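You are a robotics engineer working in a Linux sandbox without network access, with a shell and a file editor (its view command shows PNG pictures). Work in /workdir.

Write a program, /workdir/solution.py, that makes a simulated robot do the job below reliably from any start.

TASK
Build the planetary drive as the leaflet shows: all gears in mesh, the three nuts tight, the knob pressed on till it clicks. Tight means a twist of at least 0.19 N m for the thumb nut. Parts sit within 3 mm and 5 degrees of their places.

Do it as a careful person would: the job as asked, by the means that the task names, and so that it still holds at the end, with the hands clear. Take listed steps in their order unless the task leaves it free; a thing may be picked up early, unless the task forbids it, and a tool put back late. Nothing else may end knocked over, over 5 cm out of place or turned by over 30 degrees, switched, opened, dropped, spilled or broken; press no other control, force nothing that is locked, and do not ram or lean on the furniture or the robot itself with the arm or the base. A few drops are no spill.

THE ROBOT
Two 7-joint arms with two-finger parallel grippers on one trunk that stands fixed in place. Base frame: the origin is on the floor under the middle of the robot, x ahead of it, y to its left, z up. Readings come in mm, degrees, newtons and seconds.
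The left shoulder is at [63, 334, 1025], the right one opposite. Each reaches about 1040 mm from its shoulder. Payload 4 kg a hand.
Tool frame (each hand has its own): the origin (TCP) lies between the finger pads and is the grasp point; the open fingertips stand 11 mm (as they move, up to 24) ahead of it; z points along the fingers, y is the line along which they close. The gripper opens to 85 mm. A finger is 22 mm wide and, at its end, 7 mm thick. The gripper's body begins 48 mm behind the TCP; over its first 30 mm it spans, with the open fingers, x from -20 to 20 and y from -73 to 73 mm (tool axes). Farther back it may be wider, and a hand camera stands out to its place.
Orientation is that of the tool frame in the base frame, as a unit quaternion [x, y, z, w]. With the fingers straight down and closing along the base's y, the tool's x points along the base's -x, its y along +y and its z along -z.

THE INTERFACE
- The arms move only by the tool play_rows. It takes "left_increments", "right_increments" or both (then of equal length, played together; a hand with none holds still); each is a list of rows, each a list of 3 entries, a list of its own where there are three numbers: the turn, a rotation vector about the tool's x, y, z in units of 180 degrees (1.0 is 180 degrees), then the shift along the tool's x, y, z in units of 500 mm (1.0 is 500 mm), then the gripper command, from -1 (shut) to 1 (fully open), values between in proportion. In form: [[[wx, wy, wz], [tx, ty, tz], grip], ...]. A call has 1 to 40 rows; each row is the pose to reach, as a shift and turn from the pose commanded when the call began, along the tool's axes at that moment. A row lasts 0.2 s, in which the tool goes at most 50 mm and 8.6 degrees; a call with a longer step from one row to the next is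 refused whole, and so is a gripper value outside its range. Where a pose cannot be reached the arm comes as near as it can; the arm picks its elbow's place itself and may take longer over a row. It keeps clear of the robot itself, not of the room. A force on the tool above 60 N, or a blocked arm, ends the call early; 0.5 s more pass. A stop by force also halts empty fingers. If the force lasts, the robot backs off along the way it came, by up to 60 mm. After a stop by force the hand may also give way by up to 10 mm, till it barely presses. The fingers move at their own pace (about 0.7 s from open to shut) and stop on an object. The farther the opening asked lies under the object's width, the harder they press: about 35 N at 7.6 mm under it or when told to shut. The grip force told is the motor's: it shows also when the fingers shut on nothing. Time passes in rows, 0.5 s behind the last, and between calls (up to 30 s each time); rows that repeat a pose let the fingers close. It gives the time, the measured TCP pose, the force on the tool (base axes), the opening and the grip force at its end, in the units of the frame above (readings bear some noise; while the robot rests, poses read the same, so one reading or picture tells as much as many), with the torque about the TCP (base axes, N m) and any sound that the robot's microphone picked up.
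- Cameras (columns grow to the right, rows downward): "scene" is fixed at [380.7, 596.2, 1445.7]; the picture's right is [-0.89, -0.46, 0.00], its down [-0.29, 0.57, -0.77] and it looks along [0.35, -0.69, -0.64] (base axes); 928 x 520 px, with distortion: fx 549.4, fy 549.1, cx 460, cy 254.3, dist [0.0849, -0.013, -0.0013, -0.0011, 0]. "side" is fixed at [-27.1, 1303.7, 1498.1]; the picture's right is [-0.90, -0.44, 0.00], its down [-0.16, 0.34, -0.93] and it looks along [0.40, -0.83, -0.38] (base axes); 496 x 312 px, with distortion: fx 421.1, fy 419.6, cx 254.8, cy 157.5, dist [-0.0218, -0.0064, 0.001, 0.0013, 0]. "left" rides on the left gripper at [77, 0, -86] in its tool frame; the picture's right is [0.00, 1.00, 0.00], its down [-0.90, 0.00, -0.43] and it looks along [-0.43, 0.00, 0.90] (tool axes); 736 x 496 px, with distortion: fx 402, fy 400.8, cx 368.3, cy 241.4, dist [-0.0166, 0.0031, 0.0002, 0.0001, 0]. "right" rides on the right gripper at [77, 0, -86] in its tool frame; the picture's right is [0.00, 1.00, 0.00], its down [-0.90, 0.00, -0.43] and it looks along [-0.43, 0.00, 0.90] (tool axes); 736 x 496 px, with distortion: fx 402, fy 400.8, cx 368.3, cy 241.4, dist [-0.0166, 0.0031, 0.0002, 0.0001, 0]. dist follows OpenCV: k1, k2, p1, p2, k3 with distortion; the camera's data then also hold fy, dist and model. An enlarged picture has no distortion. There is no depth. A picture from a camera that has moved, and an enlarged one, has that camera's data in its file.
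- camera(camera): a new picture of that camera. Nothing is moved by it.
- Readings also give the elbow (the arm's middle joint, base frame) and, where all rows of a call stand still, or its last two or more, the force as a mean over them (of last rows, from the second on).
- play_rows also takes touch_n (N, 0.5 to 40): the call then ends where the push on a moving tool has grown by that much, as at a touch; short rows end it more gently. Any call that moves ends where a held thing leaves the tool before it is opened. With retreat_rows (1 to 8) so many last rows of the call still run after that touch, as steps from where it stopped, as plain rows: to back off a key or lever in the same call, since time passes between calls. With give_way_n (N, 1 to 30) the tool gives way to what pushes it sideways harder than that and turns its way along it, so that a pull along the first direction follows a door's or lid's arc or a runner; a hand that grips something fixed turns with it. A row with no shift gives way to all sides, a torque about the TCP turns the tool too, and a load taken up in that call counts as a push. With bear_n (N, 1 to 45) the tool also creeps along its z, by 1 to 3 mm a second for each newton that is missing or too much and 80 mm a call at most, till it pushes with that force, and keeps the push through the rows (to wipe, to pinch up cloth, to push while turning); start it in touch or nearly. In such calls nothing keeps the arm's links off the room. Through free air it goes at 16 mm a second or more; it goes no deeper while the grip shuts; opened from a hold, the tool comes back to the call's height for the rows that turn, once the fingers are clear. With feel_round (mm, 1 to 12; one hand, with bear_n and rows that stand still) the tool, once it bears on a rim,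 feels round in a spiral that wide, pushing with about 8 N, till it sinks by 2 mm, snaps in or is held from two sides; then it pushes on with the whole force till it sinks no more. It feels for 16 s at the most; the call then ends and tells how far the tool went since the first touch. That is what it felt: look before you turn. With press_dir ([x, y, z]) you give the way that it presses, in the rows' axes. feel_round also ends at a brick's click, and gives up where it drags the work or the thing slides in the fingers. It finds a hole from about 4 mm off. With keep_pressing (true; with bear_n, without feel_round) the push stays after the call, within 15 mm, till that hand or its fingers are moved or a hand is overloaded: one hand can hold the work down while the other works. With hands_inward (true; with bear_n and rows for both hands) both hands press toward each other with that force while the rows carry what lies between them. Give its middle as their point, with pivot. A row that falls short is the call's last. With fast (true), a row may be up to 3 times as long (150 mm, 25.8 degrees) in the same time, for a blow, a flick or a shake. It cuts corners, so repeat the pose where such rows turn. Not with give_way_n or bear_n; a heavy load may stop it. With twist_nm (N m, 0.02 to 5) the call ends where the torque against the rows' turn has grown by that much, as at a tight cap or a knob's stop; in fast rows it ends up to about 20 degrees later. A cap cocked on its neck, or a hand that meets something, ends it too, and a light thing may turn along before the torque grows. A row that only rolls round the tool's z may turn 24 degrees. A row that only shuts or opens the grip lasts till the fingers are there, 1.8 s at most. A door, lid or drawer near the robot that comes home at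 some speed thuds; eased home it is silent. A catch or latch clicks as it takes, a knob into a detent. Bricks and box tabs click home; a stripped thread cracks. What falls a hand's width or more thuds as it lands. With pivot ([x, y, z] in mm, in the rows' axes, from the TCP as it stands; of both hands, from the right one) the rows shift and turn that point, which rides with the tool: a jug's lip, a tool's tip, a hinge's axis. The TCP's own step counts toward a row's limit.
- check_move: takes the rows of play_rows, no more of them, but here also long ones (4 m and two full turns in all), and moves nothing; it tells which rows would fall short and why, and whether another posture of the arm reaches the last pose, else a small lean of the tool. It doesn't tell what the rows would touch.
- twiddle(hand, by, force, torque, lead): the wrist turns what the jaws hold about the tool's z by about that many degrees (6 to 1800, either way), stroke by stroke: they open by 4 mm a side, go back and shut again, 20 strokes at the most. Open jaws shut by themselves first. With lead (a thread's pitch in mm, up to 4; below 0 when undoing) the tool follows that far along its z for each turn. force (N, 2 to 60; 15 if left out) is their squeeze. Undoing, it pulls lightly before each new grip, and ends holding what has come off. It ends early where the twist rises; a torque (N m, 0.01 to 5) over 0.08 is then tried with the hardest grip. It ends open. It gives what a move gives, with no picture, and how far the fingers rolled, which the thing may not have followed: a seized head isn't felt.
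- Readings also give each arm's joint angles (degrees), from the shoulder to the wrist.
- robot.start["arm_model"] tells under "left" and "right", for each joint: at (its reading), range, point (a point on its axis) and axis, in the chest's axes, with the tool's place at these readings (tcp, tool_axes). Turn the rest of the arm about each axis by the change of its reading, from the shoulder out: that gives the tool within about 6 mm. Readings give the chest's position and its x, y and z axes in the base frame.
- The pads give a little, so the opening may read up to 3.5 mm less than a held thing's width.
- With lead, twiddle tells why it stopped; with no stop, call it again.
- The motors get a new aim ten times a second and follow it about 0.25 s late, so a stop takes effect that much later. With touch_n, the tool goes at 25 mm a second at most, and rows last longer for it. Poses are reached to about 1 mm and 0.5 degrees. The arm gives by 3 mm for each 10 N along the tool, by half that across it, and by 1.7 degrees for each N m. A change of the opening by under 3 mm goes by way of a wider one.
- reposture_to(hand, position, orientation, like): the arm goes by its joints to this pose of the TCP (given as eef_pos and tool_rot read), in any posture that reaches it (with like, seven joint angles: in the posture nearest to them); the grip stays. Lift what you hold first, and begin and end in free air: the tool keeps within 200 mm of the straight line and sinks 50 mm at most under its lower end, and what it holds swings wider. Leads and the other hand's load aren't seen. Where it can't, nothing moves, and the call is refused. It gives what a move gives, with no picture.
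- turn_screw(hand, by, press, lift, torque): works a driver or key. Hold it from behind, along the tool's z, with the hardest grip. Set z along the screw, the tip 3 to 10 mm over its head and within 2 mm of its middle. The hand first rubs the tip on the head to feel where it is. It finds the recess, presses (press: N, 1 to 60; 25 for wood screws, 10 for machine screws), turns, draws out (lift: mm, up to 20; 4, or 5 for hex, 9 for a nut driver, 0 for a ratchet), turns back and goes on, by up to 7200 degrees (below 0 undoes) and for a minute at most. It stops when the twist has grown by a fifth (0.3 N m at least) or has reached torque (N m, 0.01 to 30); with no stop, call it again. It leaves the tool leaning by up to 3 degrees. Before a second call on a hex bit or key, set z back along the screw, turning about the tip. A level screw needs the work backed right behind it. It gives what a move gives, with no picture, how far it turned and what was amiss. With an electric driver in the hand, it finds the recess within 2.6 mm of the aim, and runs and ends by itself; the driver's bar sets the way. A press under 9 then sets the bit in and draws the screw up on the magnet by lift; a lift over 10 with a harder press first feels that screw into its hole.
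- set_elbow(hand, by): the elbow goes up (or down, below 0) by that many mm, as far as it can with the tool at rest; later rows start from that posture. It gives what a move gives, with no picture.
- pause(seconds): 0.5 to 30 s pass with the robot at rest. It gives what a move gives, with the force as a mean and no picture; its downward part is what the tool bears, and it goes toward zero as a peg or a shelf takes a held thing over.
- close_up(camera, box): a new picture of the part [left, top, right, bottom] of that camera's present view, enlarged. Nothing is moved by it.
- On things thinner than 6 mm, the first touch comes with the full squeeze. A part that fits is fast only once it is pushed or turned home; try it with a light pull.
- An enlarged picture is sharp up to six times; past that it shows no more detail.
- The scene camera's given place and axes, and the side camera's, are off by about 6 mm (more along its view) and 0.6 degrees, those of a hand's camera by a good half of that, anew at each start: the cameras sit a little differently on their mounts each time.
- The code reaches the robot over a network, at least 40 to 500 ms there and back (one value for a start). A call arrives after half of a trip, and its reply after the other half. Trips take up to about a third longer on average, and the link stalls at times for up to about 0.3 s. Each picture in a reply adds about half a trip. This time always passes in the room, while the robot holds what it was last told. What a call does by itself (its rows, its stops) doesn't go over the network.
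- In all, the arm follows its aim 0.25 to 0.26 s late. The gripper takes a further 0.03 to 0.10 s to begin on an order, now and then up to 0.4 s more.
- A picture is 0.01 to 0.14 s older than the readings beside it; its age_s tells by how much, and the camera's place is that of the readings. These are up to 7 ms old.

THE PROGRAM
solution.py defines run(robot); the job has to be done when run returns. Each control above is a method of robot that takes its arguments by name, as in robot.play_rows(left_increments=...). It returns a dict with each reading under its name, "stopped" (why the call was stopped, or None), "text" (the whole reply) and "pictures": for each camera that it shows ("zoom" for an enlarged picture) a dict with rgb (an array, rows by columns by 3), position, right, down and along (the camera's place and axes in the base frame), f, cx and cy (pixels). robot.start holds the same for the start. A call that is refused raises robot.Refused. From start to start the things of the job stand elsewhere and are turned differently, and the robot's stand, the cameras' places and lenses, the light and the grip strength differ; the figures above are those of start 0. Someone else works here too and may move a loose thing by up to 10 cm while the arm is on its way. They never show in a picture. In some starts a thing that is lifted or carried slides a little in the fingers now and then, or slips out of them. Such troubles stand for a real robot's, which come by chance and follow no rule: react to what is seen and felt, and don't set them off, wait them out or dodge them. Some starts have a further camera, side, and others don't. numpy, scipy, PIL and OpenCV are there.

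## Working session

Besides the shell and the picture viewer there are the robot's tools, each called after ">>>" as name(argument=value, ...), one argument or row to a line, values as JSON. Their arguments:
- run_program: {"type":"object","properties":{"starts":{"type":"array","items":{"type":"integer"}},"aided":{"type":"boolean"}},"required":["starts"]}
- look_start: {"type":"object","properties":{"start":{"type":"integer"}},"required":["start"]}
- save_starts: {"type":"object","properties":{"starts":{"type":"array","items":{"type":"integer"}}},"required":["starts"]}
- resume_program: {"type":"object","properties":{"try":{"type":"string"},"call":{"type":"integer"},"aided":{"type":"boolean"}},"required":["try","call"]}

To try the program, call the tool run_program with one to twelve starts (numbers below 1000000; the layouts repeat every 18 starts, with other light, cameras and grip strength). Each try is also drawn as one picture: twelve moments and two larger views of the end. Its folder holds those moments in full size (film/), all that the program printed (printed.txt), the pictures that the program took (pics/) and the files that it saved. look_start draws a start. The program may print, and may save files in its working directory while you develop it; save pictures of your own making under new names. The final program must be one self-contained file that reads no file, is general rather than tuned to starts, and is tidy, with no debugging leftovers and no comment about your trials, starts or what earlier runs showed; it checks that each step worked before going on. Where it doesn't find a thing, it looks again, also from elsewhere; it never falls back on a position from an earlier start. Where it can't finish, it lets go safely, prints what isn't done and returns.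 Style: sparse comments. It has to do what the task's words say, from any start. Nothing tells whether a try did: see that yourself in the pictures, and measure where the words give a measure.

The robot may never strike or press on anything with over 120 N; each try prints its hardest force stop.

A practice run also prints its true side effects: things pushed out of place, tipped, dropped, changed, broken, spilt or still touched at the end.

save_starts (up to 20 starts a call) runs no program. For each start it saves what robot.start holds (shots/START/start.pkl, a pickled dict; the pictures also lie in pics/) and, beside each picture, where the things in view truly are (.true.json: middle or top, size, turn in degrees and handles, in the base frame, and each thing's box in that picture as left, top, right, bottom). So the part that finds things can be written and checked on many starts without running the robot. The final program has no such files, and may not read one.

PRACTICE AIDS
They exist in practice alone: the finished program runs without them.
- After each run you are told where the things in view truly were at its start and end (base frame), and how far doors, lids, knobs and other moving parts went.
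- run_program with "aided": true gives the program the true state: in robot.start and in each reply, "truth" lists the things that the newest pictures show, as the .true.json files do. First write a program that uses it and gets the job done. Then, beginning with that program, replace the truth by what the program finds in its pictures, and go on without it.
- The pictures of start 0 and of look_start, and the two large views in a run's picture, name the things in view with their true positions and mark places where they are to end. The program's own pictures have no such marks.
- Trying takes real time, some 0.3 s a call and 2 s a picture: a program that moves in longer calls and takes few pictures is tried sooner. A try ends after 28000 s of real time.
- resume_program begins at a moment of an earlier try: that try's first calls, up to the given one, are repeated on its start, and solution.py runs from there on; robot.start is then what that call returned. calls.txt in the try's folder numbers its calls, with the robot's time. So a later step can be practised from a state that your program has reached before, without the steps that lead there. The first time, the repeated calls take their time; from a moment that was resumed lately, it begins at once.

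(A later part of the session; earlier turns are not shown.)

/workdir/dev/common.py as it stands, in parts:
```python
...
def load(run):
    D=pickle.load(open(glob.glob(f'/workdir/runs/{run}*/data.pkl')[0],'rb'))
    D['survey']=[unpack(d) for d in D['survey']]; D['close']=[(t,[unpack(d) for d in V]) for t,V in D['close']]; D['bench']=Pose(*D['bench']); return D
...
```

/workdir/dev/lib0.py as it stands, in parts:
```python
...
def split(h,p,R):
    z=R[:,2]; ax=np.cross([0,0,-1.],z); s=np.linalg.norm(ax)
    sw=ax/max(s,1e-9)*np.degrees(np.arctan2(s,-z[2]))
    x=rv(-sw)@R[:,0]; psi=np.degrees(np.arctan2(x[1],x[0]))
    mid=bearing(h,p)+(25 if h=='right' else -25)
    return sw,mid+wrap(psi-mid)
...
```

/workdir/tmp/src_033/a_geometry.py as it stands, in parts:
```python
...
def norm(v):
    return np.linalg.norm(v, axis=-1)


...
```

```bash
cd /workdir && for d in runs/0{23,27,31,33}*; do echo -n "$(basename $d) "; awk '/STEP 7/{c=1} /STEP 8/{c=0} c&&/seated|inserted|!!|locate/' $d/trace.txt | tail -n +2 | sed 's/^[0-9]* c[0-9]* *//' | tr '\n' ';' | cut -c1-230; echo; done | grep ';'; grep -h 'elbow' runs/0{23,27,31,33}*/trace.txt | python3 -c "
import sys,re,numpy as np
E=[np.linalg.norm(np.array(re.search(r'\[(.*?)\]',l)[1].split(),float)) for l in sys.stdin]; print(len(E),np.sort(E)[-25:].round())"
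```

```text
023_start18 inserted True [-0.74 -1.    0.16];seated [-0.69 -0.24 -0.15] 0.48 0.81;
023_start19 inserted True [0.86 0.24 0.21];seated [ 0.5   0.09 -0.03] -0.02 0.81;
023_start20 inserted True [0.95 0.07 0.21];seated [0.92 0.19 0.05] 0.26 0.79;
023_start22 inserted True [0.32 0.03 1.91];seated [1.5  0.51 0.21] -2.21 0.78;
023_start23 inserted True [1.63 0.31 0.07];seated [ 1.38  0.11 -0.18] 0.3 0.82;
023_start24 inserted True [0.57 0.45 1.6 ];!! confirm the ring gear doesn't sit right;locate ring gear 2 [701.16 -63.36 800.84] tilt 0 0.64;!! confirm the ring gear doesn't sit right;locate ring gear 2 [701.67 -63.54 801.01] tilt 0 0.72;!! co
023_start25 inserted True [ 0.15 -0.01 -0.23];seated [-0.25 -0.73  0.09] 0.17 0.78;
023_start26 inserted True [0.17 0.6  0.11];seated [ 0.49  1.28 -0.11] 0.93 0.79;
023_start28 inserted True [-0.41 -0.63  0.64];seated [-0.38  0.33  0.  ] 0.3 0.79;
023_start29 inserted True [ 0.16 -0.54  1.18];seated [ 0.59 -1.03 -0.1 ] 0.55 0.79;
023_start30 inserted True [0.8  0.78 0.56];seated [ 0.52  1.29 -0.14] 1.14 0.84;
027_start200 inserted True [-0.78  0.31  0.1 ];seated [-0.9   1.02 -0.19] 0.5 0.77;
027_start201 inserted True [0.17 0.04 0.46];seated [ 0.31  0.47 -0.17] 0.39 0.81;
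027_start209 inserted True [-0.22 -0.58  0.48];seated [ 0.33 -0.96 -0.2 ] 0.19 0.75;
031_start208 inserted True [-0.25  0.35  0.57];seated [-0.63  0.28 -0.28] 0.25 0.77;
031_start211 inserted True [0.2  1.09 0.04];seated [ 0.86  1.2  -0.04] 0.05 0.83;
031_start212 inserted True [0.9  0.08 0.37];seated [ 1.11 -0.2  -0.18] 0.06 0.8;
031_start213 inserted True [ 0.29 -0.42  0.14];seated [0.2  0.18 0.09] 0.06 0.86;
031_start214 inserted True [0.55 0.61 0.6 ];seated [0.82 1.06 0.02] -0.06 0.79;
031_start216 inserted True [ 0.06 -0.33  0.3 ];seated [ 0.28 -0.42 -0.05] -0.03 0.8;
031_start217 inserted True [0.32 0.02 0.16];seated [ 0.14 -0.28  0.01] -0.3 0.74;
031_start224 inserted True [-0.33  0.6   0.66];seated [-0.54  0.75 -0.1 ] 0.53 0.81;
033_start200 inserted True [0.5  0.01 0.27];seated [ 0.46  0.11 -0.19] -0.06 0.77;
033_start211 inserted True [ 0.38  0.42 -0.02];!! confirm the ring gear doesn't sit right;locate ring gear 2 [ 726.33 -114.49  799.21] tilt 0 0.83;inserted True [ 0.53 -0.67 -0.04];seated [-0.02 -0.89 -0.09] -0.43 0.82;
033_start225 inserted True [-0.11  0.17  0.31];seated [-0.16 -0.22  0.03] 0.28 0.8;
033_start233 inserted True [-0.82  0.44  0.18];!! confirm the ring gear doesn't sit right;locate ring gear 2 [731.44 -90.12 799.5 ] tilt 0 0.85;inserted True [ 0.83 -0.37  0.13];seated [1.07 1.39 0.28] 1.49 0.8;
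033_start236 inserted True [ 0.89 -0.19 -0.09];seated [ 0.73  1.18 -0.02] 0.54 0.78;
033_start238 inserted True [0.19 0.28 0.93];seated [-0.29  0.22  0.14] 0.1 0.83;
033_start240 inserted True [0.31 0.04 0.9 ];seated [-0.09 -0.44 -0.19] -0.15 0.78;
033_start241 inserted True [-0.2  -0.29  0.66];seated [-0.41  0.3  -0.17] 1.13 0.79;
102 [ 38.  39.  40.  44.  47.  49.  50.  51.  52.  53.  53.  58.  60.  60.
  64.  65.  66.  68.  69.  73.  73.  73.  97. 100. 121.]
```

```bash
cd /workdir && grep 'elbow' runs/0{2,3}*/trace.txt | python3 -c "
import sys,re,numpy as np
L=[(np.linalg.norm(np.array(re.search(r'\[(.*?)\]',l)[1].split(),float)),re.sub(r'\.| +(?= )|runs/|/trace.txt|elbow','',l.strip())) for l in sys.stdin]
for e,l in sorted(L)[::-1][:42]: print(l)"; python3 - <<'E'
import pickle
m=pickle.load(open('/workdir/shots/7/start.pkl','rb'))['arm_model']['right']; print(m['range'],m['at'])
E
```

```text
033_start233:94 c36  right 16 [ -16 -118 24] [-10 61 -15 42 -26 73 87] [ 8 64 47 44 -79 90 101]
024_start31:29 c13  left 16 [ 1 106 -34] [-21 56 -38 76 -24 27 79] [ -4 50 -2 77 -66 42 103]
023_start29:87 c34  right 19 [-32 -89 31] [-13 51 8 75 -61 71 120] [ 3 56 40 76 -82 89 127]
027_start201:681 c366  right 18 [ 6 -86 44] [ 23 46 23 84 -72 34 83] [ 37 54 51 85 -90 53 88]
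024_start34:29 c13  left 18 [ 2 81 -33] [-22 56 -38 78 -25 27 80] [ -9 50 -12 79 -60 37 103]
024_start34:79 c34  right 21 [-13 35 -64] [ 83 68 83 102 -73 28 4] [ 80 58 70 103 -54 17 -8]
027_start201:114 c40  right 21 [-15 34 -63] [ 85 68 83 103 -74 28 6] [ 82 58 70 103 -55 17 -7]
031_start216:116 c42  right 21 [-14 34 -63] [ 84 67 83 104 -74 28 7] [ 81 58 71 103 -54 17 -8]
033_start238:15 c7  left 21 [-68 26 3] [-74 26 -4 106 -44 58 119] [-51 27 27 107 -55 68 128]
024_start36:116 c40  right 21 [-14 33 -61] [ 85 67 83 104 -74 28 6] [ 82 58 71 103 -54 17 -8]
023_start23:107 c38  right 21 [-12 32 -60] [ 84 67 82 103 -74 29 6] [ 81 58 70 102 -54 17 -8]
033_start236:466 c227  left 5 [14 66 10] [ 12 57 0 59 -42 44 74] [ 23 58 26 60 -66 54 83]
033_start241:502 c254  left 19 [-23 -30 54] [ 4 64 -55 113 130 63 -121] [ -0 72 -67 113 131 72 -112]
031_start216:609 c271  left 5 [16 62 9] [ 15 58 -1 59 -40 44 73] [ 25 59 24 59 -64 53 82]
033_start233:552 c265  left 17 [-36 -23 48] [ -81 57 -114 106 51 101 24] [ -76 65 -122 106 55 110 17]
033_start211:1710 c741  left 16 [-27 -48 24] [ 3 38 -30 113 73 31 -94] [ -7 43 -46 112 80 42 -97]
027_start200:160 c71  left 18 [-35 -21 44] [ -82 57 -114 106 51 100 -5] [ -77 64 -121 106 54 108 -13]
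033_start200:164 c71  left 18 [-31 -22 44] [ -82 56 -114 106 51 100 -4] [ -77 63 -120 106 54 108 -12]
031_start214:83 c36  right 21 [-12 24 -46] [ 80 68 78 102 -74 24 5] [ 78 61 69 101 -59 16 -5]
033_start211:91 c36  right 21 [-10 26 -45] [ 82 65 80 104 -72 25 6] [ 79 58 70 103 -56 17 -6]
033_start236:111 c38  right 21 [-13 24 -44] [ 85 66 80 102 -70 26 4] [ 83 59 70 102 -56 17 -6]
024_start47:32 c13  left 21 [ 3 48 -17] [-15 55 -32 75 -33 29 85] [ -7 52 -16 76 -53 36 97]
031_start211:92 c36  right 21 [-11 25 -43] [ 82 65 79 104 -71 25 5] [ 79 58 70 103 -55 16 -7]
023_start26:363 c191  left 3 [-21 -5 45] [ 18 65 -61 60 69 60 -40] [ 17 72 -76 58 84 70 -42]
031_start213:442 c170  right 3 [-10 44 -20] [ 46 44 47 101 -59 46 73] [ 38 41 33 100 -48 39 64]
031_start211:2085 c794  left 16 [-21 -39 16] [ 7 36 -25 113 70 28 -92] [ -2 40 -38 113 76 36 -95]
023_start26:102 c38  right 20 [-11 22 -37] [ 82 65 78 103 -72 24 5] [ 80 59 70 102 -55 17 -7]
023_start23:1209 c558  right 2 [ 2 35 -20] [ 56 36 69 118 -73 34 -122] [ 51 32 60 118 -68 27 -125]
031_start200:127 c52  right 5 [ 2 -18 34] [ 71 61 74 102 -99 47 63] [ 72 66 81 101 -101 54 60]
027_start200:123 c52  right 5 [ 4 -18 33] [ 70 61 74 101 -98 46 62] [ 72 66 80 101 -101 53 60]
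023_start29:1394 c633  right 5 [ 16 3 -34] [ 38 69 -3 41 40 75 -94] [ 40 64 -2 51 44 68 -103]
031_start224:1669 c657  right 6 [ -6 21 -30] [ 64 64 72 83 -59 61 -9] [ 61 60 64 83 -51 56 -12]
023_start24:420 c217  left 5 [ -4 -23 -28] [ 41 70 46 15 -43 100 31] [38 66 10 21 -9 93 27]
033_start200:121 c52  right 5 [ 3 -17 32] [ 71 62 75 101 -99 48 61] [ 72 67 81 102 -101 54 60]
033_start200:783 c353  right 7 [ -7 -28 22] [ 21 51 45 84 -38 61 121] [ 25 54 55 84 -46 66 127]
024_start35:98 c36  right 18 [ -5 16 -31] [ 84 66 81 103 -72 27 5] [ 83 61 76 103 -63 21 -0]
033_start241:201 c89  right 6 [ -2 -30 18] [ 22 51 35 82 -72 71 121] [ 26 54 45 82 -77 78 122]
027_start209:102 c42  right 13 [ -5 32 -13] [ 46 38 46 123 -138 33 126] [ 40 35 36 123 -145 29 136]
024_start33:36 c15  left 13 [ 15 27 -15] [ -8 41 -42 121 141 34 -128] [ -2 38 -34 121 148 30 -138]
033_start241:78 c32  right 24 [ -2 12 -32] [ 83 71 88 98 -75 36 5] [ 83 67 82 97 -68 30 1]
023_start19:105 c42  right 7 [ 15 29 -10] [ 13 29 44 74 -29 77 52] [ 5 26 30 75 -22 74 47]
033_start240:2024 c722  left 17 [-18 -13 25] [ -81 57 -115 106 51 101 54] [ -79 61 -118 106 53 105 50]
[[-175.0, 175.0], [-126.0, 126.0], [-175.0, 175.0], [2.0, 145.0], [-175.0, 175.0], [-117.0, 117.0], [-175.0, 175.0]] [26.45, 22.1, 52.58, 91.75, -18.04, 75.04, -151.19]
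```

View /workdir/runs/033_start241/film/02_112s.png

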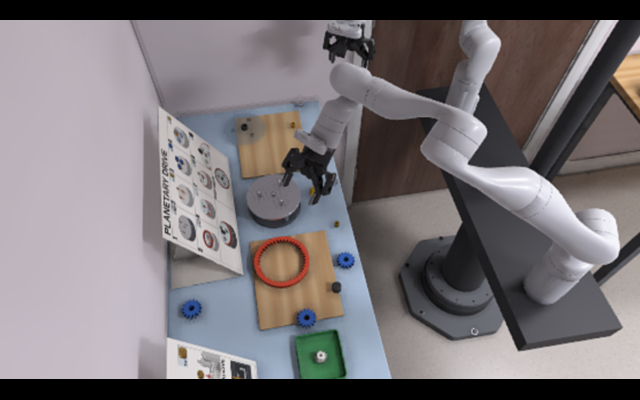

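```bash
cd /workdir && wc -l src/*.py && cat build.sh && cat src/d_room.py
```

```text
  109 src/a_geometry.py
  121 src/b_shapes.py
  210 src/c_vision.py
  131 src/d_room.py
   65 src/d_zlocate.py
  351 src/e_arm.py
  306 src/f_survey.py
  264 src/g_grasp.py
  443 src/h_job.py
 2000 total
cd /workdir; cat src/*.py "$@" > solution.py; python3 -m pyflakes solution.py 2>/dev/null; python3 -c "import solution" && wc -l solution.py
# ---------------------------------------------------------------- obstacles

def signed(*gaps):
    """Distance to a solid, from the gaps to its faces."""
    return np.sqrt(sum(np.maximum(g, 0) ** 2 for g in gaps)) + np.minimum(np.maximum.reduce(gaps), 0)


@dataclass(eq=False)
class Box:
    pose: Pose
    low: tuple
    high: tuple
    slope: float = 90   # of the face at low x

    def distance(self, points):
        local = self.pose.local(points)
        x, y, z = np.moveaxis(np.maximum(self.low - local, local - self.high), -1, 0)
        if self.slope < 90:
            a = np.radians(self.slope)
            return signed(y, np.maximum.reduce([x, z, (local - self.low) @ [-np.sin(a), 0, np.cos(a)]]))
        return signed(x, y, z)

    def hulls(self):
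        local = np.array(list(product(*np.linspace(self.low, self.high, 8).T)))
        local[:, 0] = np.maximum(local[:, 0], self.low[0] + (local[:, 2] - self.low[2]) / np.tan(np.radians(self.slope)))
        return [self.pose.world(local)]


@dataclass(eq=False)
class Balls:
    centres: np.ndarray
    radii: np.ndarray

    def distance(self, points):
        return np.minimum.reduce([norm(points - c) - r for c, r in zip(self.centres, self.radii)])


@dataclass(eq=False)
class Part:
    shape: Shape
    pose: Pose
    doubt: float = 0
    mounted: bool = False

    @property
    def middle(self):
        return self.pose.at(self.shape.height / 2)

    def distance(self, points):
        local = self.pose.local(points)
        pieces = [(local, self.shape)] + [(local - stud, self.shape.trio) for stud in STUDS if self.shape.trio]
        gaps = []
        for p, shape in pieces:
            r, z = np.hypot(p[..., 0], p[..., 1]), p[..., 2]
            for bore, outer, bottom, top in shape.solids:
                gaps.append(signed(np.maximum(bore - r, r - outer) if bore > 20 else r - outer,
                                   np.maximum(bottom - z, z - top)))
        return np.minimum.reduce(gaps) - self.doubt

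    def hides(self, eye, points, margin=0.8):
        start, hit = self.pose.local(points), False
        way = self.pose.local(eye) - start + 1e-9
        closest = -np.sum(start[..., :2] * way[..., :2], -1) / norm(way[..., :2]) ** 2
        for bore, outer, *ends in self.shape.solids:
            enter, leave = np.sort([(z - start[..., 2]) / way[..., 2] for z in ends], 0).clip(0, 1)
            r = norm(start[..., :2] + np.array([enter, leave, closest.clip(enter, leave)])[..., None] * way[..., :2])
            hit |= (leave > enter) & (r.min(0) < outer + margin) & (r.max(0) > bore - margin)
        return hit

    def hulls(self):
        return [self.pose.world(hull) for hull in self.shape.hulls]

    @property
    def foot(self):
        return np.vstack(self.hulls())[:, 2].min()

    @property
    def top(self):
        return np.vstack(self.hulls())[:, 2].max()


def clearance(obstacles, centres, radii=0):
    """The least gap between the obstacles and the balls along the last but one axis of centres."""
    gaps = np.full(centres.shape[:-2], 100.)
    flat = centres.reshape(-1, 3)
    middle = (flat.min(0) + flat.max(0)) / 2
    spread = norm(flat - middle).max() + np.max(radii)
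    for obstacle in obstacles:
        if obstacle.distance(middle) < spread + 100:
            gaps = np.minimum(gaps, (obstacle.distance(centres) - radii).min(-1))
    return gaps


def fingertip(opening):
    """How far the fingertips stand ahead of the TCP."""
    return np.sqrt(57.15 ** 2 - (opening / 2 - 5.6) ** 2) - 32.8


def hand_balls(opening):
    """Rows of (x, y, z, radius) that cover the hand in the tool frame, with more margin far from the tips."""
    y, tip = opening / 2, fingertip(opening)
    half = [(x, y + dy, tip - 0.3, 0.3) for x in (-10.7, 0, 10.7) for dy in (0.3, 6.7)]
    half += [(x, y + 3.5, tip - dz, 3.7) for x in (-7.5, 0, 7.5) for dz in (3.7, 11, 19, 28)]
    half += [(0, y + 7, tip - dz, 7.5) for dz in (12, 22, 32)]
    half += [(x, y + dy, tip - dz, 11) for x in (-7, 7) for dy, dz in ((8, 44), (23, 50))]
    half += [(0, 42 + y / 2, -45 - y / 3, 19), (0, 56 + y / 5, -64 - y / 3, 19), (0, 16, -68, 27)]
    half += [(-42, 7, -93, 19), (-42, 7, -108, 19), (81, 12, -98, 23), (62, 32, -151, 22), (62, 11, -151, 22)]
    whole = [(0, 0, -115, 46), (0, 0, -160, 46), (0, 0, -210, 48), (0, 0, -260, 56), (0, 0, -310, 64)]
    return np.array(half + [(x, -y, z, r) for x, y, z, r in half] + whole)


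@dataclass
class Fingers:
    tool: Pose
    opening: float

    def hides(self, eye, points):
        y, tip = self.opening / 2, fingertip(self.opening)
        blocks = [((-12.5, y - 0.5, tip - 40), (12.5, y + 14, tip + 2)), ((-22, y - 2, -100), (22, y + 36, tip - 35)),
                  ((-22, y + 10, -100), (22, 80, tip - 55)), ((-22, -1, -100), (22, 45, -46))]
        hit = False
        for mirror in ([1, 1, 1], [1, -1, 1]):
            start = self.tool.local(eye) * mirror
            pace = 1 / (self.tool.local(points) * mirror - start + 1e-9)
            for low, high in blocks:
                a, b = (low - start) * pace, (high - start) * pace
                enter, leave = np.minimum(a, b).max(-1), np.maximum(a, b).min(-1)
                hit |= (enter < leave) & (enter < 1) & (leave > 0)
        return hit
```

```bash
cd /workdir && cat src/e_arm.py
```

```text
# ---------------------------------------------------------------- an arm

LENS = Pose(np.array([76.8, 0, -86]), turn(-25.57 * Y) @ turn(90 * Z))
UPPER_ARM, FOREARM, HAND = 421, 314.4, 309.5
SWIVELS = np.array([-50., -30, -12, 5, 20, 35, 52, 70])
ROW_SHIFT, ROW_TURN = 40, 7.5
OPEN = 85


def stance(bearing, lean):
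    """Tool axes with the camera's side at bearing and the fingers leant from straight down toward that side."""
    bearing, lean = np.broadcast_arrays(bearing, lean)
    return turn(bearing[..., None] * Z) @ turn(-lean[..., None] * Y) @ turn(180 * X)


def line(start, end, shift=ROW_SHIFT, spin=ROW_TURN):
    """Evenly spaced poses from start (left out) to end."""
    way = rotvec(end.R @ start.R.T)
    n = int(max(norm(end.p - start.p) / shift, norm(way) / spin)) + 1
    return [Pose(start.p + t * (end.p - start.p), turn(t * way) @ start.R) for t in np.arange(1, n + 1) / n]


def through(poses, **pace):
    return [pose for a, b in zip(poses, poses[1:]) for pose in line(a, b, **pace)]


def spread(balls, p, R):
    """The balls' centres for a stack of tool poses."""
    return p[:, None] + balls[:, :3] @ R.transpose(0, 2, 1)


class Arm:
    def __init__(self, robot, side, room):
        self.robot, self.side, self.room = robot, side, room
        model = robot.start["arm_model"][side]
        chest = Pose(np.array(robot.start["chest position"]), np.array(robot.start["chest axes"]).T)
        self.rest, self.limits = np.array(model["at"]), np.array(model["range"]).T
        self.points, self.axes = chest.world(model["point"]), unit(model["axis"]) @ chest.R.T
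        self.tool = chest @ Pose(np.array(model["tcp"]), np.array(model["tool_axes"]).T)
        self.shoulder = np.r_[self.points[0, :2], self.points[1, 2]]
        self.upright, _, axes = self.chain(np.zeros(7))
        self.signs = np.sign(axes.sum(1))
        self.other = self.load = self.hold = self.tone = None
        self.mount, self.offsets, self.opening, self.parked, self.heard = Pose(np.zeros(3)), [], OPEN, False, ""
        self.read(robot.start)
        self.first_view = self.develop(robot.start["pictures"][side])
        self.aim, self.sureness = self.tcp, 3

    # ------------ kinematics

    def chain(self, q):
        """The tool's pose and the joints' points and axes at joint angles q."""
        frame, points, axes = Pose(np.zeros(3)), [], []
        for point, axis, R in zip(self.points, self.axes, turn(self.axes * (q - self.rest)[:, None])):
            points.append(frame.world(point))
            axes.append(frame.R @ axis)
            frame = frame @ Pose(point - R @ point, R)
        return frame @ self.tool, np.array(points), np.array(axes)

    def solve(self, q, goal):
        """The joint angles for goal that the least motion from q leads to, or None."""
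        for _ in range(8):
            tool, points, axes = self.chain(q)
            error = np.r_[(goal.p - tool.p) / 1000, np.radians(rotvec(goal.R @ tool.R.T))]
            if norm(error) < 5e-4:
                return q if (q > self.limits[0] + 4).all() and (q < self.limits[1] - 3).all() else None
            J = np.c_[np.cross(axes, tool.p - points) / 1000, axes].T
            q = q + np.degrees(J.T @ np.linalg.solve(J @ J.T + 1e-5 * np.eye(6), error))
        return None

    def follow(self, q, path):
        """The joint angles along a path of rows, or None where the arm could not follow it."""
        track = [q]
        for pose in path:
            q = self.solve(q, pose)
            if q is None or abs(q - track[-1]).max() > 20:
                return None
            track.append(q)
        return track

    def strain(self, q):
        """How near a posture is to a joint's end or a singularity."""
        spare = np.minimum(q - self.limits[0], self.limits[1] - q)
        return ((np.maximum(1 - spare / [30, 20, 30, 22, 40, 15, 40], 0) ** 2).sum(-1) * 4
                + np.maximum(1 - abs(q[..., 5]) / 28, 0) ** 2 * 5 + np.maximum(1 - abs(q[..., 1]) / 15, 0) * 2
                + np.where(spare.min(-1) < 6, np.inf, 0))

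    def postures(self, p, R):
        """Rough joint angles for a stack of tool poses and each place of the elbow, and what each costs."""
        wrist = (p - HAND * R[:, :, 2])[:, None]
        span, along = norm(wrist - self.shoulder)[..., None], unit(wrist - self.shoulder)
        out = np.clip((UPPER_ARM ** 2 - FOREARM ** 2 + span ** 2) / (2 * span), 0, UPPER_ARM)
        up = unit(Z - along * along[..., 2:])
        swivel = np.radians(SWIVELS)[:, None]
        elbow = self.shoulder + out * along + np.sqrt(UPPER_ARM ** 2 - out ** 2) * (
            up * np.cos(swivel) + np.cross(up, along) * np.sin(swivel))
        frame, q = np.tile(np.eye(3), elbow.shape[:2] + (1, 1)), []
        for link in (elbow - self.shoulder, wrist - elbow, R[:, None, :, 2], (R @ self.upright.R[0])[:, None]):
            v = (link[..., None, :] @ frame)[..., 0, :]
            q += [heading(v), angle_between(v, Z)]
            bend = Rotation.from_euler("ZY", np.stack(q[-2:], -1).reshape(-1, 2), degrees=True)
            frame = frame @ bend.as_matrix().reshape(frame.shape)
        q = np.stack(q[:7], -1) * self.signs
        q = np.concatenate([q, wrap(q * [1, 1, 1, 1, 1, -1, 1] + [0, 0, 0, 0, 180, 0, 180])], 1)
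        gap = clearance(self.room.fixtures, np.stack([elbow, (elbow + wrist) / 2], 2), np.array([70, 55]))
        cost = np.where(gap < 15, np.inf, np.maximum(1 - gap / 70, 0)) + ((SWIVELS - 18) / 55) ** 2
        return q, self.strain(q) + np.c_[cost, cost + 1]

    def effort(self, p, R, opening, obstacles, margin):
        """What each of a stack of tool poses costs; infinite where it is out of reach or in something."""
        cost = self.postures(p, R)[1].min(1)
        able = np.isfinite(cost)
        if able.any():
            balls = hand_balls(opening)
            gap = clearance(obstacles, spread(balls, p[able], R[able]), balls[:, 3])
            cost[able] += np.where(gap < margin, np.inf, np.exp((margin - gap) / (1 + margin)))
        return cost

    def links(self, points):
        """Balls that cover the upper arm and forearm."""
        shoulder, elbow, wrist = points[[1, 3, 5]]
        centres = np.vstack([np.linspace(shoulder, elbow, 6)[2:], np.linspace(elbow, wrist, 5)[1:]])
        return Balls(centres, np.array([58, 58, 62, 70, 60, 54, 54, 60]))

    def body(self):
        limb = self.links(self.chain(self.q)[1])
        hand = self.tcp.world([[0, 0, -230], [15, 0, -130], [0, 0, -35]])
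        return Balls(np.vstack([limb.centres, hand]), np.r_[limb.radii, 55, 85, 75] + 25)

    def obstacles(self, *ignored):
        parts = [part for part in self.room.parts if part is not self.load and part not in ignored]
        return self.room.fixtures + parts + [self.other.body()] * self.other.parked

    def gaps(self, track, obstacles):
        """The arm's clearance at each posture of a track."""
        balls = hand_balls(self.width)
        if self.load:
            balls = np.vstack([balls, np.pad(self.hold.world(np.vstack(self.load.shape.hulls)), ((0, 0), (0, 1)))])
        tools, joints, _ = zip(*map(self.chain, track))
        limbs = [self.links(points) for points in joints]
        hands = np.array([tool.world(balls[:, :3]) for tool in tools])
        return np.minimum(clearance(obstacles, hands, balls[:, 3]),
                          clearance(obstacles, np.array([limb.centres for limb in limbs]), limbs[0].radii))

    # ------------ readings and pictures

    def read(self, reply):
        self.reply = reply
        self.reading = np.array(reply[self.side + "_eef_pos"])
        offset = np.mean(self.offsets, 0) if self.offsets else 0
        self.tcp = Pose(self.reading + offset, Rotation.from_quat(reply[self.side + "_tool_rot"]).as_matrix())
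        self.q = np.array(reply[self.side + "_joint angles"])
        self.width = reply[self.side + "_gripper_width"]
        self.force, self.moment = (np.array(reply[self.side + name]) for name in ("_wrist_force", "_moment"))
        self.heard += str(reply.get("heard", ""))
        if self.load:
            self.load.pose = self.tcp @ self.hold

    def develop(self, picture):
        """Makes a view of a hand picture; its camera's place tells the tool's pose best."""
        view = View(picture, self.mount, self.tone)
        self.tcp = view.given @ LENS.inv()
        self.offsets.append(self.tcp.p - self.reading)
        view.foreground = [Fingers(self.tcp, self.width)]
        return view

    def picture(self):
        return self.develop(self.robot.camera(camera=self.side)["pictures"][self.side])

    def close_up(self, point, radius):
        lens = self.first_view
        point = lens.pose.world((self.tcp @ LENS @ self.mount).local(point))
        reply = self.robot.close_up(camera=self.side, box=lens.box(point, radius))
        return self.develop(reply["pictures"]["zoom"])

    # ------------ motion

    def arrived(self, aim, stopped):
        """Keeps track of the commanded pose, from which rows count; the arm rests a little off it."""
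        lag = self.tcp.p - aim.p
        free = norm(self.force) < 2
        self.sureness = 1 if stopped or free and norm(lag) > 3 else min(self.sureness + free, 8)
        self.aim = Pose(aim.p + lag * (stopped or free) / self.sureness, self.tcp.R)

    def play(self, path, openings=None, **options):
        """Plays poses as rows. False if the arm was stopped."""
        openings = [self.opening] * len(path) if openings is None else list(openings)
        for i in range(0, len(path), 40):
            steps = [self.aim.inv() @ pose for pose in path[i:i + 40]]
            rows = [[(rotvec(step.R) / 180).tolist(), (step.p / 500).tolist(), float(np.clip(w / 42.5 - 1, -1, 1))]
                    for step, w in zip(steps, openings[i:])]
            self.read(self.robot.play_rows(**{self.side + "_increments": rows}, **options))
            stopped = bool(self.reply["stopped"]) or "out of reach" in self.reply["text"]
            self.opening = openings[i + len(rows) - 1]
            self.arrived(self.aim @ steps[-1], stopped or "bear_n" in options)
            if stopped:
                return False
        return True

    def move(self, *poses, **pace):
        """Goes straight through the poses in free air and lets the arm settle."""
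        path = through([self.aim, *poses], **pace)
        if not self.play(path + path[-1:]):
            raise Trouble(f"the {self.side} arm was stopped: {self.reply['stopped'] or 'out of reach'}")

    def grip(self, *openings):
        self.play([self.aim] * len(openings), openings)

    def reposture(self, q):
        goal = self.chain(q)[0]
        self.read(self.robot.reposture_to(hand=self.side, position=(goal.p - np.mean(self.offsets, 0)).tolist(),
                                          orientation=Rotation.from_matrix(goal.R).as_quat().tolist(),
                                          like=q.tolist()))
        self.arrived(goal, True)
        if self.reply["stopped"]:
            raise Trouble(f"the {self.side} arm was stopped: {self.reply['stopped']}")

    def routes(self, goal, onward):
        """Ways to goal that keep clear and leave a posture fit for the onward poses: (poses, posture, poses)."""
        obstacles = self.obstacles() + [self.other.body()] * (not self.other.parked)
        sequel = through([goal, *onward])

        def clear(track, margin):
            if track is None:
                return False
            gaps = self.gaps(track, obstacles)
            ramp = 2. * np.arange(len(gaps))
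            return (gaps >= np.minimum(margin, np.minimum(gaps[0] + ramp, gaps[-1] + ramp[::-1]) - 4)).all()

        def fit_for_sequel(q):
            track = self.follow(q, sequel)
            limbs = [self.links(self.chain(q)[1]) for q in track or ()]
            return bool(limbs) and all(clearance(obstacles, limb.centres, limb.radii) > 8 for limb in limbs)

        rough, costs = (a[0] for a in self.postures(goal.p[None], goal.R[None]))
        top = max(self.tcp.p[2], goal.p[2])
        detours = [[]] + [[pose + (top + rise - pose.p[2]) * Z for pose in (self.tcp, goal)]
                          for rise in (0, 25, 60, 120)]
        for detour in detours:
            track = self.follow(self.q, through([self.tcp, *detour, goal], shift=15, spin=5))
            steady = track and min(abs(q[5]) for q in track) > 14 and self.strain(track[-1]) < costs.min() + 1.5
            if steady and clear(track, 12) and fit_for_sequel(track[-1]):
                yield [*detour, goal], None, []
        costs = costs + abs(rough - self.q).max(1) / 150
        ends = [self.solve(rough[i], goal) for i in np.argsort(costs)[:8] if np.isfinite(costs[i])]
        ends = [q for q in ends if q is not None and fit_for_sequel(q)]
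        detours += [[pose + (top + rise - pose.p[2]) * Z + back * unit((self.room.open_air - pose.p) * [1, 1, 0])
                     for pose in (self.tcp, goal)] for rise, back in ((60, 70), (120, 150))]
        for end, detour in product(ends, detours):
            out = self.follow(self.q, through([self.tcp, *detour[:1]], shift=15))
            back = self.follow(end, through([goal, *detour[1:]], shift=15))
            if out and back:
                middle = np.linspace(out[-1], back[-1], int(abs(back[-1] - out[-1]).max() / 2) + 2)
                if clear(out + list(middle) + back[::-1], 20):
                    yield detour[:1], back[-1], [goal] * len(detour[1:])

    def go(self, goal, onward=()):
        """Travels to goal round the obstacles. False if no way is found."""
        for before, posture, after in self.routes(goal, onward):
            self.parked = False
            if before:
                self.move(*before)
            if posture is not None:
                try:
                    self.reposture(posture)
                except self.robot.Refused:
                    continue
            if after:
                self.move(*after)
            return True
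        return False

    def viewpoints(self, point, distances, sideways=(-24, -12, 0, 12, 24)):
        """Tool poses from which the camera sees point, with their costs and the camera's places."""
        turns, leans, across, distance = np.array(list(product(
            range(-180, 180, 30), (-15, 0, 12, 25, 38, 50), sideways, distances)), float).T
        R = stance(heading(point - self.shoulder) + turns, leans)
        sight = unit(np.c_[np.tan(np.radians(across)), np.full(len(R), -0.12), np.ones(len(R))]) @ LENS.R.T
        eyes = point - distance[:, None] * (R @ sight[..., None])[..., 0]
        p = eyes - R @ LENS.p
        obstacles = self.obstacles()
        cost = self.effort(p, R, OPEN, obstacles, 15)
        q, costs = self.postures(p, R)
        able = np.isfinite(cost)
        cost[able] += (costs + abs(q - self.q).max(-1) / 60).min(1)[able] - costs.min(1)[able]
        lines = point + unit(eyes - point)[:, None] * np.arange(40, 160, 12)[:, None]
        blocked = clearance([o for o in obstacles if o.distance(point) > 5], lines) < 10
        return p, R, cost + 5 * blocked + (distance / distances[0] - 1) * 2, eyes

    def go_to_best(self, p, R, cost, why):
        for i in np.argsort(cost)[:12]:
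            if np.isfinite(cost[i]) and self.go(Pose(p[i], R[i])):
                if self.opening < OPEN and not self.load:
                    self.grip(OPEN)
                return
        raise Trouble(f"the {self.side} arm finds no way to {why}")

    def look(self, point, radius, earlier=(), slant=20):
        """A close view of point, from another side than the earlier views."""
        near = max(175, 2.4 * radius)
        p, R, cost, eyes = self.viewpoints(point, (near, 1.3 * near, 1.7 * near))
        cost += ((angle_between(eyes - point, Z) - slant) / 18) ** 2
        for view in earlier:
            cost += (np.maximum(42 - angle_between(eyes - point, view.pose.p - point), 0) / 8) ** 2
        self.go_to_best(p, R, cost, "a viewpoint")
        return self.close_up(point, radius)

    def overlook(self, point):
        """A wide view of point from high above."""
        p, R, cost, eyes = self.viewpoints(point, (420, 350), sideways=(-12, 0, 12))
        cost += (420 - norm(eyes - point)) / 50 + (angle_between(eyes - point, Z) / 15) ** 2
        self.go_to_best(p, R, cost, "a viewpoint")
        view = self.picture()
        view.foreground += [copy(self.load)] if self.load else []
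        return view

    def calibrate(self, point):
        """Finds how the camera sits on its mount, from views of point with the hand turned many ways."""
        views, used = [], []
        for _ in range(9):
            p, R, cost, eyes = self.viewpoints(point, (300, 380), sideways=(-15, 0, 15))
            cost = cost / 2 + (np.maximum(angle_between(eyes - point, Z) - 30, 0) / 12) ** 2
            for other in used:
                cost += 4 * np.exp(-(norm(rotvec(R @ other.T)) / 50) ** 2)
                cost += 2 * np.exp(-(angle_between(R[:, :, 2], other[:, 2]) / 25) ** 2)
            self.go_to_best(p, R, cost, "a viewpoint")
            views.append(self.picture())
            used.append(self.tcp.R)
            if len(views) >= 6:
                self.mount, doubt = solve_mount(views)
                if doubt < 0.25:
                    break
        cells = grid(self.room.bench, (0, 0), (self.room.depth, WORK_WIDTH), 8)
        self.tone = bench_colour(np.vstack([sample(view.chroma(), view.project(cells))[view.sees(cells)] for view in views]))
        for view in views:
            view.pose, view.tone = view.given @ self.mount, self.tone
        return views

    def park(self):
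        """Draws the hand back beside its shoulder, out of the other arm's way."""
        if self.parked:
            return
        bearings, reach, turns = np.array(list(product(range(-60, 150, 15), (330, 400), range(-180, 180, 30))), float).T
        p = self.shoulder + reach[:, None] * toward(bearings) + (self.room.level + 270 - self.shoulder[2]) * Z
        R = stance(bearings + turns, 0)
        outward = self.room.bench.R[:, 1] * (1 if self.side == "left" else -1)
        cost = self.effort(p, R, OPEN, self.obstacles(), 25) + norm(rotvec(R @ self.tcp.R.T)) / 120
        self.go_to_best(p, R, cost + abs((p - self.shoulder) @ outward - 170) / 60, "its resting place")
        self.parked = True
```

```bash
cd /workdir && cat src/c_vision.py src/d_zlocate.py
```

```text
# ---------------------------------------------------------------- pictures

class View:
    """A picture with its camera; mount corrects the camera's given place, tone is the bench's colour in it."""

    def __init__(self, picture, mount=Pose(np.zeros(3)), tone=None):
        self.rgb = np.ascontiguousarray(picture["rgb"], np.uint8)
        axes = np.array([picture[k] for k in ("right", "down", "along")], float).T
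        self.given = Pose(np.array(picture["position"], float), Rotation.from_matrix(axes).as_matrix())
        self.pose = self.given @ mount
        self.focal = np.array([picture["f"], picture.get("fy", picture["f"])])
        self.centre = np.array([picture["cx"], picture["cy"]]) - 0.5
        self.dist = np.array(picture.get("dist", np.zeros(5)), float)
        self.size = np.array(self.rgb.shape[1::-1])
        self.tone, self.layers = tone, {}
        self.foreground, self.screens = [], []

    def project(self, points):
        v = self.pose.local(points)
        depth = np.maximum(v[..., 2], 1)
        x, y = np.clip(v[..., 0] / depth, -1.5, 1.5), np.clip(v[..., 1] / depth, -1.5, 1.5)
        k1, k2, p1, p2, k3 = self.dist
        r2 = x * x + y * y
        gain = 1 + r2 * (k1 + r2 * (k2 + r2 * k3))
        bent = [x * gain + 2 * p1 * x * y + p2 * (r2 + 2 * x * x), y * gain + 2 * p2 * x * y + p1 * (r2 + 2 * y * y)]
        return np.stack(bent, -1) * self.focal + self.centre

    def rays(self, pixels):
        flat = (np.reshape(pixels, (-1, 1, 2)) - self.centre) / self.focal
        flat = cv2.undistortPoints(flat, np.eye(3), self.dist)[:, 0]
        return unit(np.c_[flat, np.ones(len(flat))]) @ self.pose.R.T

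    def on_level(self, pixels, z):
        rays = self.rays(pixels)
        return self.pose.p + rays * (z - self.pose.p[2]) / np.minimum(rays[:, 2:], -1e-3)

    def scale(self, point):
        return self.focal[0] / max(self.pose.local(point)[2], 1)

    def sees(self, points, border=3):
        pixels = self.project(points)
        seen = ((pixels > border) & (pixels < self.size - 1 - border)).all(-1)
        for screen in self.foreground + self.screens:
            seen &= ~screen.hides(self.pose.p, points)
        return seen

    def behind(self, screens):
        view = copy(self)
        view.screens = screens
        return view

    def box(self, point, radius):
        """The part of the picture to enlarge for a ball of that radius."""
        slant = norm(point - self.pose.p) / max(self.pose.local(point)[2], 1)
        half = self.size / 2 * np.clip(2 * radius * self.scale(point) * slant ** 0.5 / self.size[1], 1 / 6, 0.98)
        middle = np.clip(self.project(point), half, self.size - half)
        return [int(v) for v in np.r_[middle - half, middle + half].round()]

    def layer(self, blur):
        """The smoothed logarithm of the picture, in which edges don't depend on the light."""
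        level = int(np.clip(round(2 * np.log2(max(blur, 1))), 0, 6))
        if level not in self.layers:
            smooth = cv2.GaussianBlur(self.rgb.astype(np.float32), (0, 0), 2 ** (level / 2))
            self.layers[level] = np.log(smooth + np.float32(4 + 0.12 * self.rgb.mean()))
        return self.layers[level]

    def chroma(self, blur=1):
        """Log ratios red/green and blue/green, which shadows leave alone, and the log brightness."""
        logs = np.log(cv2.GaussianBlur(self.rgb.astype(np.float32), (0, 0), blur) + 3)
        return np.dstack([logs[..., 0] - logs[..., 1], logs[..., 2] - logs[..., 1], logs[..., 1]])

    @cached_property
    def tints(self):
        """A mask for each kind of colour, and one ("any") for all that the fingers leave open."""
        red, blue, light = np.moveaxis(self.chroma() - self.tone, -1, 0)
        bench = (np.hypot(red, blue) < 0.055) & (light > -1.3)
        grey = ~bench & (abs(red - 0.1) < 0.09) & (abs(blue + 0.07) < 0.1)
        masks = dict(bench=bench, wood=(abs(red - 0.32) < 0.11) & (abs(blue + 0.4) < 0.1), grey=grey,
                     dark=grey & (light < -0.62), yellow=(blue < -0.55) & (abs(red - 0.3) < 0.3), blue=blue > 0.25,
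                     red=red > 0.75, green=(red < -0.2) & (blue < -0.1), any=True)
        pixels = np.dstack(np.meshgrid(*(np.arange(1.5, n, 4) for n in self.size)))
        free = self.behind([]).sees(self.pose.p + 300 * self.rays(pixels), -1).reshape(pixels.shape[:2])
        free = cv2.resize(free.astype(np.uint8), tuple(self.size))
        return {name: free * mask for name, mask in masks.items()}

    def silhouette(self, hulls, shrink=1):
        mask = np.zeros(self.size[::-1] // shrink, np.uint8)
        for points in hulls:
            cv2.fillConvexPoly(mask, cv2.convexHull(((self.project(points) + 0.5) // shrink).astype(np.int32)), 1)
        return mask


def sample(image, pixels):
    return cv2.remap(image, np.asarray(pixels, np.float32), None, cv2.INTER_LINEAR, borderMode=cv2.BORDER_REPLICATE)


def match_edges(shape, pose, view, reach):
    """For each edge point in sight: its normal, the way to the picture's edge, and that edge's strength."""
    points, tangents = outline(shape, pose.local(view.pose.p))
    points = pose.world(points)
    seen = view.sees(points)
    points = points[seen]
    normals = unit(np.cross(tangents[seen] @ pose.R.T, view.pose.p - points))
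    if not len(points):
        return points, normals, np.zeros(0), np.zeros(0)
    scale = view.scale(pose.p)
    reach = max(reach, 1.5 / scale)
    step = max(reach / 6, 0.6 / scale)
    ticks = np.arange(-14, 15) * step
    pixels = view.project(points)
    across = view.project(points + normals) - pixels
    lines = pixels[:, None] + across[:, None] * ticks[:, None]
    along = (across[:, ::-1] * [1, -1])[:, None] * max(0.25, 1.5 / scale)
    image = view.layer(0.7 * step * scale)
    profile = sum(sample(image, lines + k * along) for k in (-1, 0, 1)) / 3
    change = profile[:, 2:] - profile[:, :-2]
    grey = change.mean(2, keepdims=True)
    slope = norm(grey + 2 * (change - grey))
    before, here, after = slope[:, :-2], slope[:, 1:-1], slope[:, 2:]
    relief = np.maximum(here - np.percentile(slope, 35, axis=1)[:, None], 0) * (here >= before) * (here >= after)
    strength = relief ** 2 / (relief ** 2 + 0.04 ** 2)
    best = (np.sqrt(relief * strength) * np.exp(-0.5 * (ticks[2:-2] / reach) ** 2)).argmax(1)
    a, b, c, strength = (v[np.arange(len(best)), best] for v in (before, here, after, strength))
    ways = ticks[2:-2][best] + step * np.clip(0.5 * (c - a) / np.maximum(2 * b - a - c, 1e-6), -0.5, 0.5)
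    return points, normals, ways, strength


FREE, UPRIGHT, FLAT, SHIFT = (0, 1, 2, 3, 4, 5), (0, 1, 2, 5), (0, 1, 5), (0, 1)


def robust_step(J, ways, strength, slack, damping):
    """The least-squares step that heeds those ways little that miss by more than slack."""
    step = np.zeros(J.shape[1])
    for spread in (3, 1.5, 1):
        weights = strength / (1 + ((ways - J @ step) / (spread * slack)) ** 2)
        step = np.linalg.solve(J.T * weights @ J + damping * np.eye(len(step)), J.T * weights @ ways)
    return step


def fit(shape, pose, views, reaches=(2, 1.2, 0.7, 0.4, 0.25, 0.2), free=FREE):
    """Moves pose till the shape's edges lie on those of the views. Gives it and the share of edges found."""
    free, score = list(free), 0
    for reach in reaches:
        found = [match_edges(shape, pose, view, reach) for view in views]
        points, normals, ways, strength = map(np.concatenate, zip(*found))
        if len(points) < 20:
            return pose, 0
        middle = pose.at(shape.height / 2)
        J = np.c_[normals, np.cross(points - middle, normals) / shape.radius][:, free]
        slack = max(0.5 * reach, 0.7 / max(view.scale(middle) for view in views))
        step = np.zeros(6)
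        step[free] = robust_step(J, ways, strength, slack, 0.05)
        pose = pose.turned(turn(np.degrees(step[3:] / shape.radius)), middle) + step[:3]
        score = np.mean(strength * np.exp(-0.5 * ((ways - J @ step[free]) / (2 * slack)) ** 2))
    return pose, score


def miss(a, rays_a, b, rays_b):
    """By what angle (radians) rays from eyes a and b pass each other."""
    normal = np.cross(rays_a, rays_b)
    square = np.maximum(np.sum(normal ** 2, -1), 1e-9)
    far_a, far_b = (np.sum(np.cross(b - a, rays) * normal, -1) / square for rays in (rays_b, rays_a))
    return normal @ (b - a) / np.sqrt(square) / np.maximum(np.hypot(far_a, far_b), 100)


def solve_mount(views):
    """The camera's true seat, from features that the views share, and how unsure it is."""
    sift, features = cv2.SIFT_create(1500, contrastThreshold=0.02, enable_precise_upscale=True), []
    for view in views:
        grey = cv2.cvtColor(view.rgb, cv2.COLOR_RGB2GRAY)
        keys, marks = sift.detectAndCompute(cv2.convertScaleAbs(grey, alpha=200 / np.percentile(grey, 95)), None)
        if len(keys) > 20:
            rays = view.rays([key.pt for key in keys])
            seen = view.sees(view.pose.p + 300 * rays)
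            features.append((view.given, rays[seen] @ view.pose.R, marks[seen]))

    def misses(x, a, rays_a, b, rays_b):
        a, b = (given @ Pose(x[:3], turn(x[3:])) for given in (a, b))
        return miss(a.p, rays_a @ a.R.T, b.p, rays_b @ b.R.T)

    pairs = []
    for (a, rays_a, marks_a), (b, rays_b, marks_b) in combinations(features, 2):
        matches = [(m.queryIdx, m.trainIdx) for m, n in cv2.BFMatcher().knnMatch(marks_a, marks_b, 2)
                   if m.distance < 0.7 * n.distance]
        if len(matches) > 10 and norm(a.p - b.p) > 30:
            i, j = np.transpose(matches)
            sound = abs(misses(np.zeros(6), a, rays_a[i], b, rays_b[j])) < 0.04
            pairs.append((a, rays_a[i[sound]], b, rays_b[j[sound]]))
    if not pairs:
        raise Trouble("a hand camera shows nothing to calibrate on")
    result = least_squares(lambda x: np.concatenate([misses(x, *pair) * 1000 for pair in pairs] + [x / 20]),
                           np.zeros(6), loss="cauchy", f_scale=0.8)
    doubt = np.sqrt(np.diag(np.linalg.pinv(result.jac.T @ result.jac))[:3].max()) * 0.7
    return Pose(result.x[:3], turn(result.x[3:])), doubt


def refine_mount(mount, shape, pose, views):
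    """The camera's seat with which all views agree on an upright shape that stands near pose."""
    for reach in (2, 1.2, 0.8, 0.5, 0.5):
        found = []
        for view in views:
            view.pose = view.given @ mount
            points, normals, ways, strength = match_edges(shape, pose, view, reach)
            about_eye, about_shape = (np.radians(np.cross(points - frame.p, normals)) for frame in (view.pose, pose))
            found.append((np.c_[-normals @ view.pose.R, -about_eye @ view.pose.R, normals, about_shape[:, 2]], ways, strength))
        step = robust_step(*map(np.concatenate, zip(*found)), reach / 2, 0.3)
        mount, pose = mount @ Pose(step[:3], turn(step[3:6])), pose.spun(step[9]) + step[6:9]
    return mount


# ---------------------------------------------------------------- how a part lies

SHRINK = 4


def attitudes(shape):
    most = 45 if shape.radius > 30 else 90 if shape.reversible else 180
    return [turn(tilt * toward(bearing)) for tilt in range(0, most + 1, 15)
            for bearing in np.linspace(0, 360, 1 + int(23 * np.sin(np.radians(tilt))), endpoint=False)]


def patch_map(view, shape):
    """For a shrunk picture: +1 where it has the shape's tint, -1 where it has another."""
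    vote = 2 * view.tints[shape.tint].astype(np.float32) - view.tints["any"]
    return cv2.resize(vote, tuple(view.size // SHRINK), interpolation=cv2.INTER_AREA)


def rough_poses(shape, guess, views):
    """Poses near guess that cover the patches of the shape's tint: the upright one, then the best first."""
    guess = Part(shape, guess)
    shifts = np.array(list(product(np.arange(-10, 11), np.arange(-10, 11), (-8, -4, 0, 4, 8))), float)
    maps, found = [patch_map(view, shape) for view in views], []
    for R in attitudes(shape):
        part = Part(shape, Pose(guess.middle - R[:, 2] * shape.height / 2, R))
        part.pose += (guess.foot - part.foot) * Z
        total = 0
        for view, patches in zip(views, maps):
            mask = view.silhouette(part.hulls()[shape is COVER:], SHRINK)
            x, y, w, h = cv2.boundingRect(mask)
            if w:
                response = cv2.matchTemplate(np.pad(patches, 40), mask[y:y + h, x:x + w].astype(np.float32), cv2.TM_CCORR)
                moves = (view.project(part.middle + shifts) - view.project(part.middle)) / SHRINK
                total += sample(response, moves[None] + [x + 40, y + 40])[0] / view.scale(guess.middle) ** 2
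        found.append((part.pose + shifts[np.argmax(total)], np.max(total)))
    return [pose for pose, _ in found[:1] + sorted(found[1:], key=second, reverse=True)]


def best_turn(shape, pose, views, free=FREE):
    """Fits a shape whose turn about its own axis is unknown."""
    if shape.period:
        turns = np.linspace(0, shape.period, 5 if shape.teeth else 24, endpoint=False)
        pose, _ = max((fit(shape, pose.spun(yaw), views, (1.5, 1, 0.6), free) for yaw in turns), key=second)
    return fit(shape, pose, views, (0.8, 0.5, 0.3, 0.2), free)


def shaken(shape, pose, views):
    """The best fit from pose and from poses a little off it."""
    middle = pose.at(shape.height / 2)
    starts = [pose.turned(turn(pose.R @ toward(a) * 110 / shape.radius), middle) for a in range(0, 360, 60)]
    starts += [pose + way * pose.axis for way in (-1.5, 0, 1.5)]
    return max((fit(shape, start, views, (1.2, 0.8, 0.5, 0.3, 0.2)) for start in starts), key=second)


def locate(shape, guess, views):
    """The pose of a part that lies near guess, any way up, and the share of its edges found there."""
    large, fits = shape.radius > 30, []
    for start in [guess] + rough_poses(shape, guess, views)[:20 if shape.period else 80]:
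        if large or not shape.teeth:
            start, _ = fit(replace(shape, teeth=0, trio=None), start, views, (5, 3, 1.8, 1.2, 0.8)[0 if large else 2:])
        fits.append(best_turn(shape, start, views))
        if shape.period and fits[-1][1] > (0.65 if large else 0.5):
            break
    return max((shaken(shape, pose, views) for pose, _ in sorted(fits, key=second)[-4:]), key=second)
```

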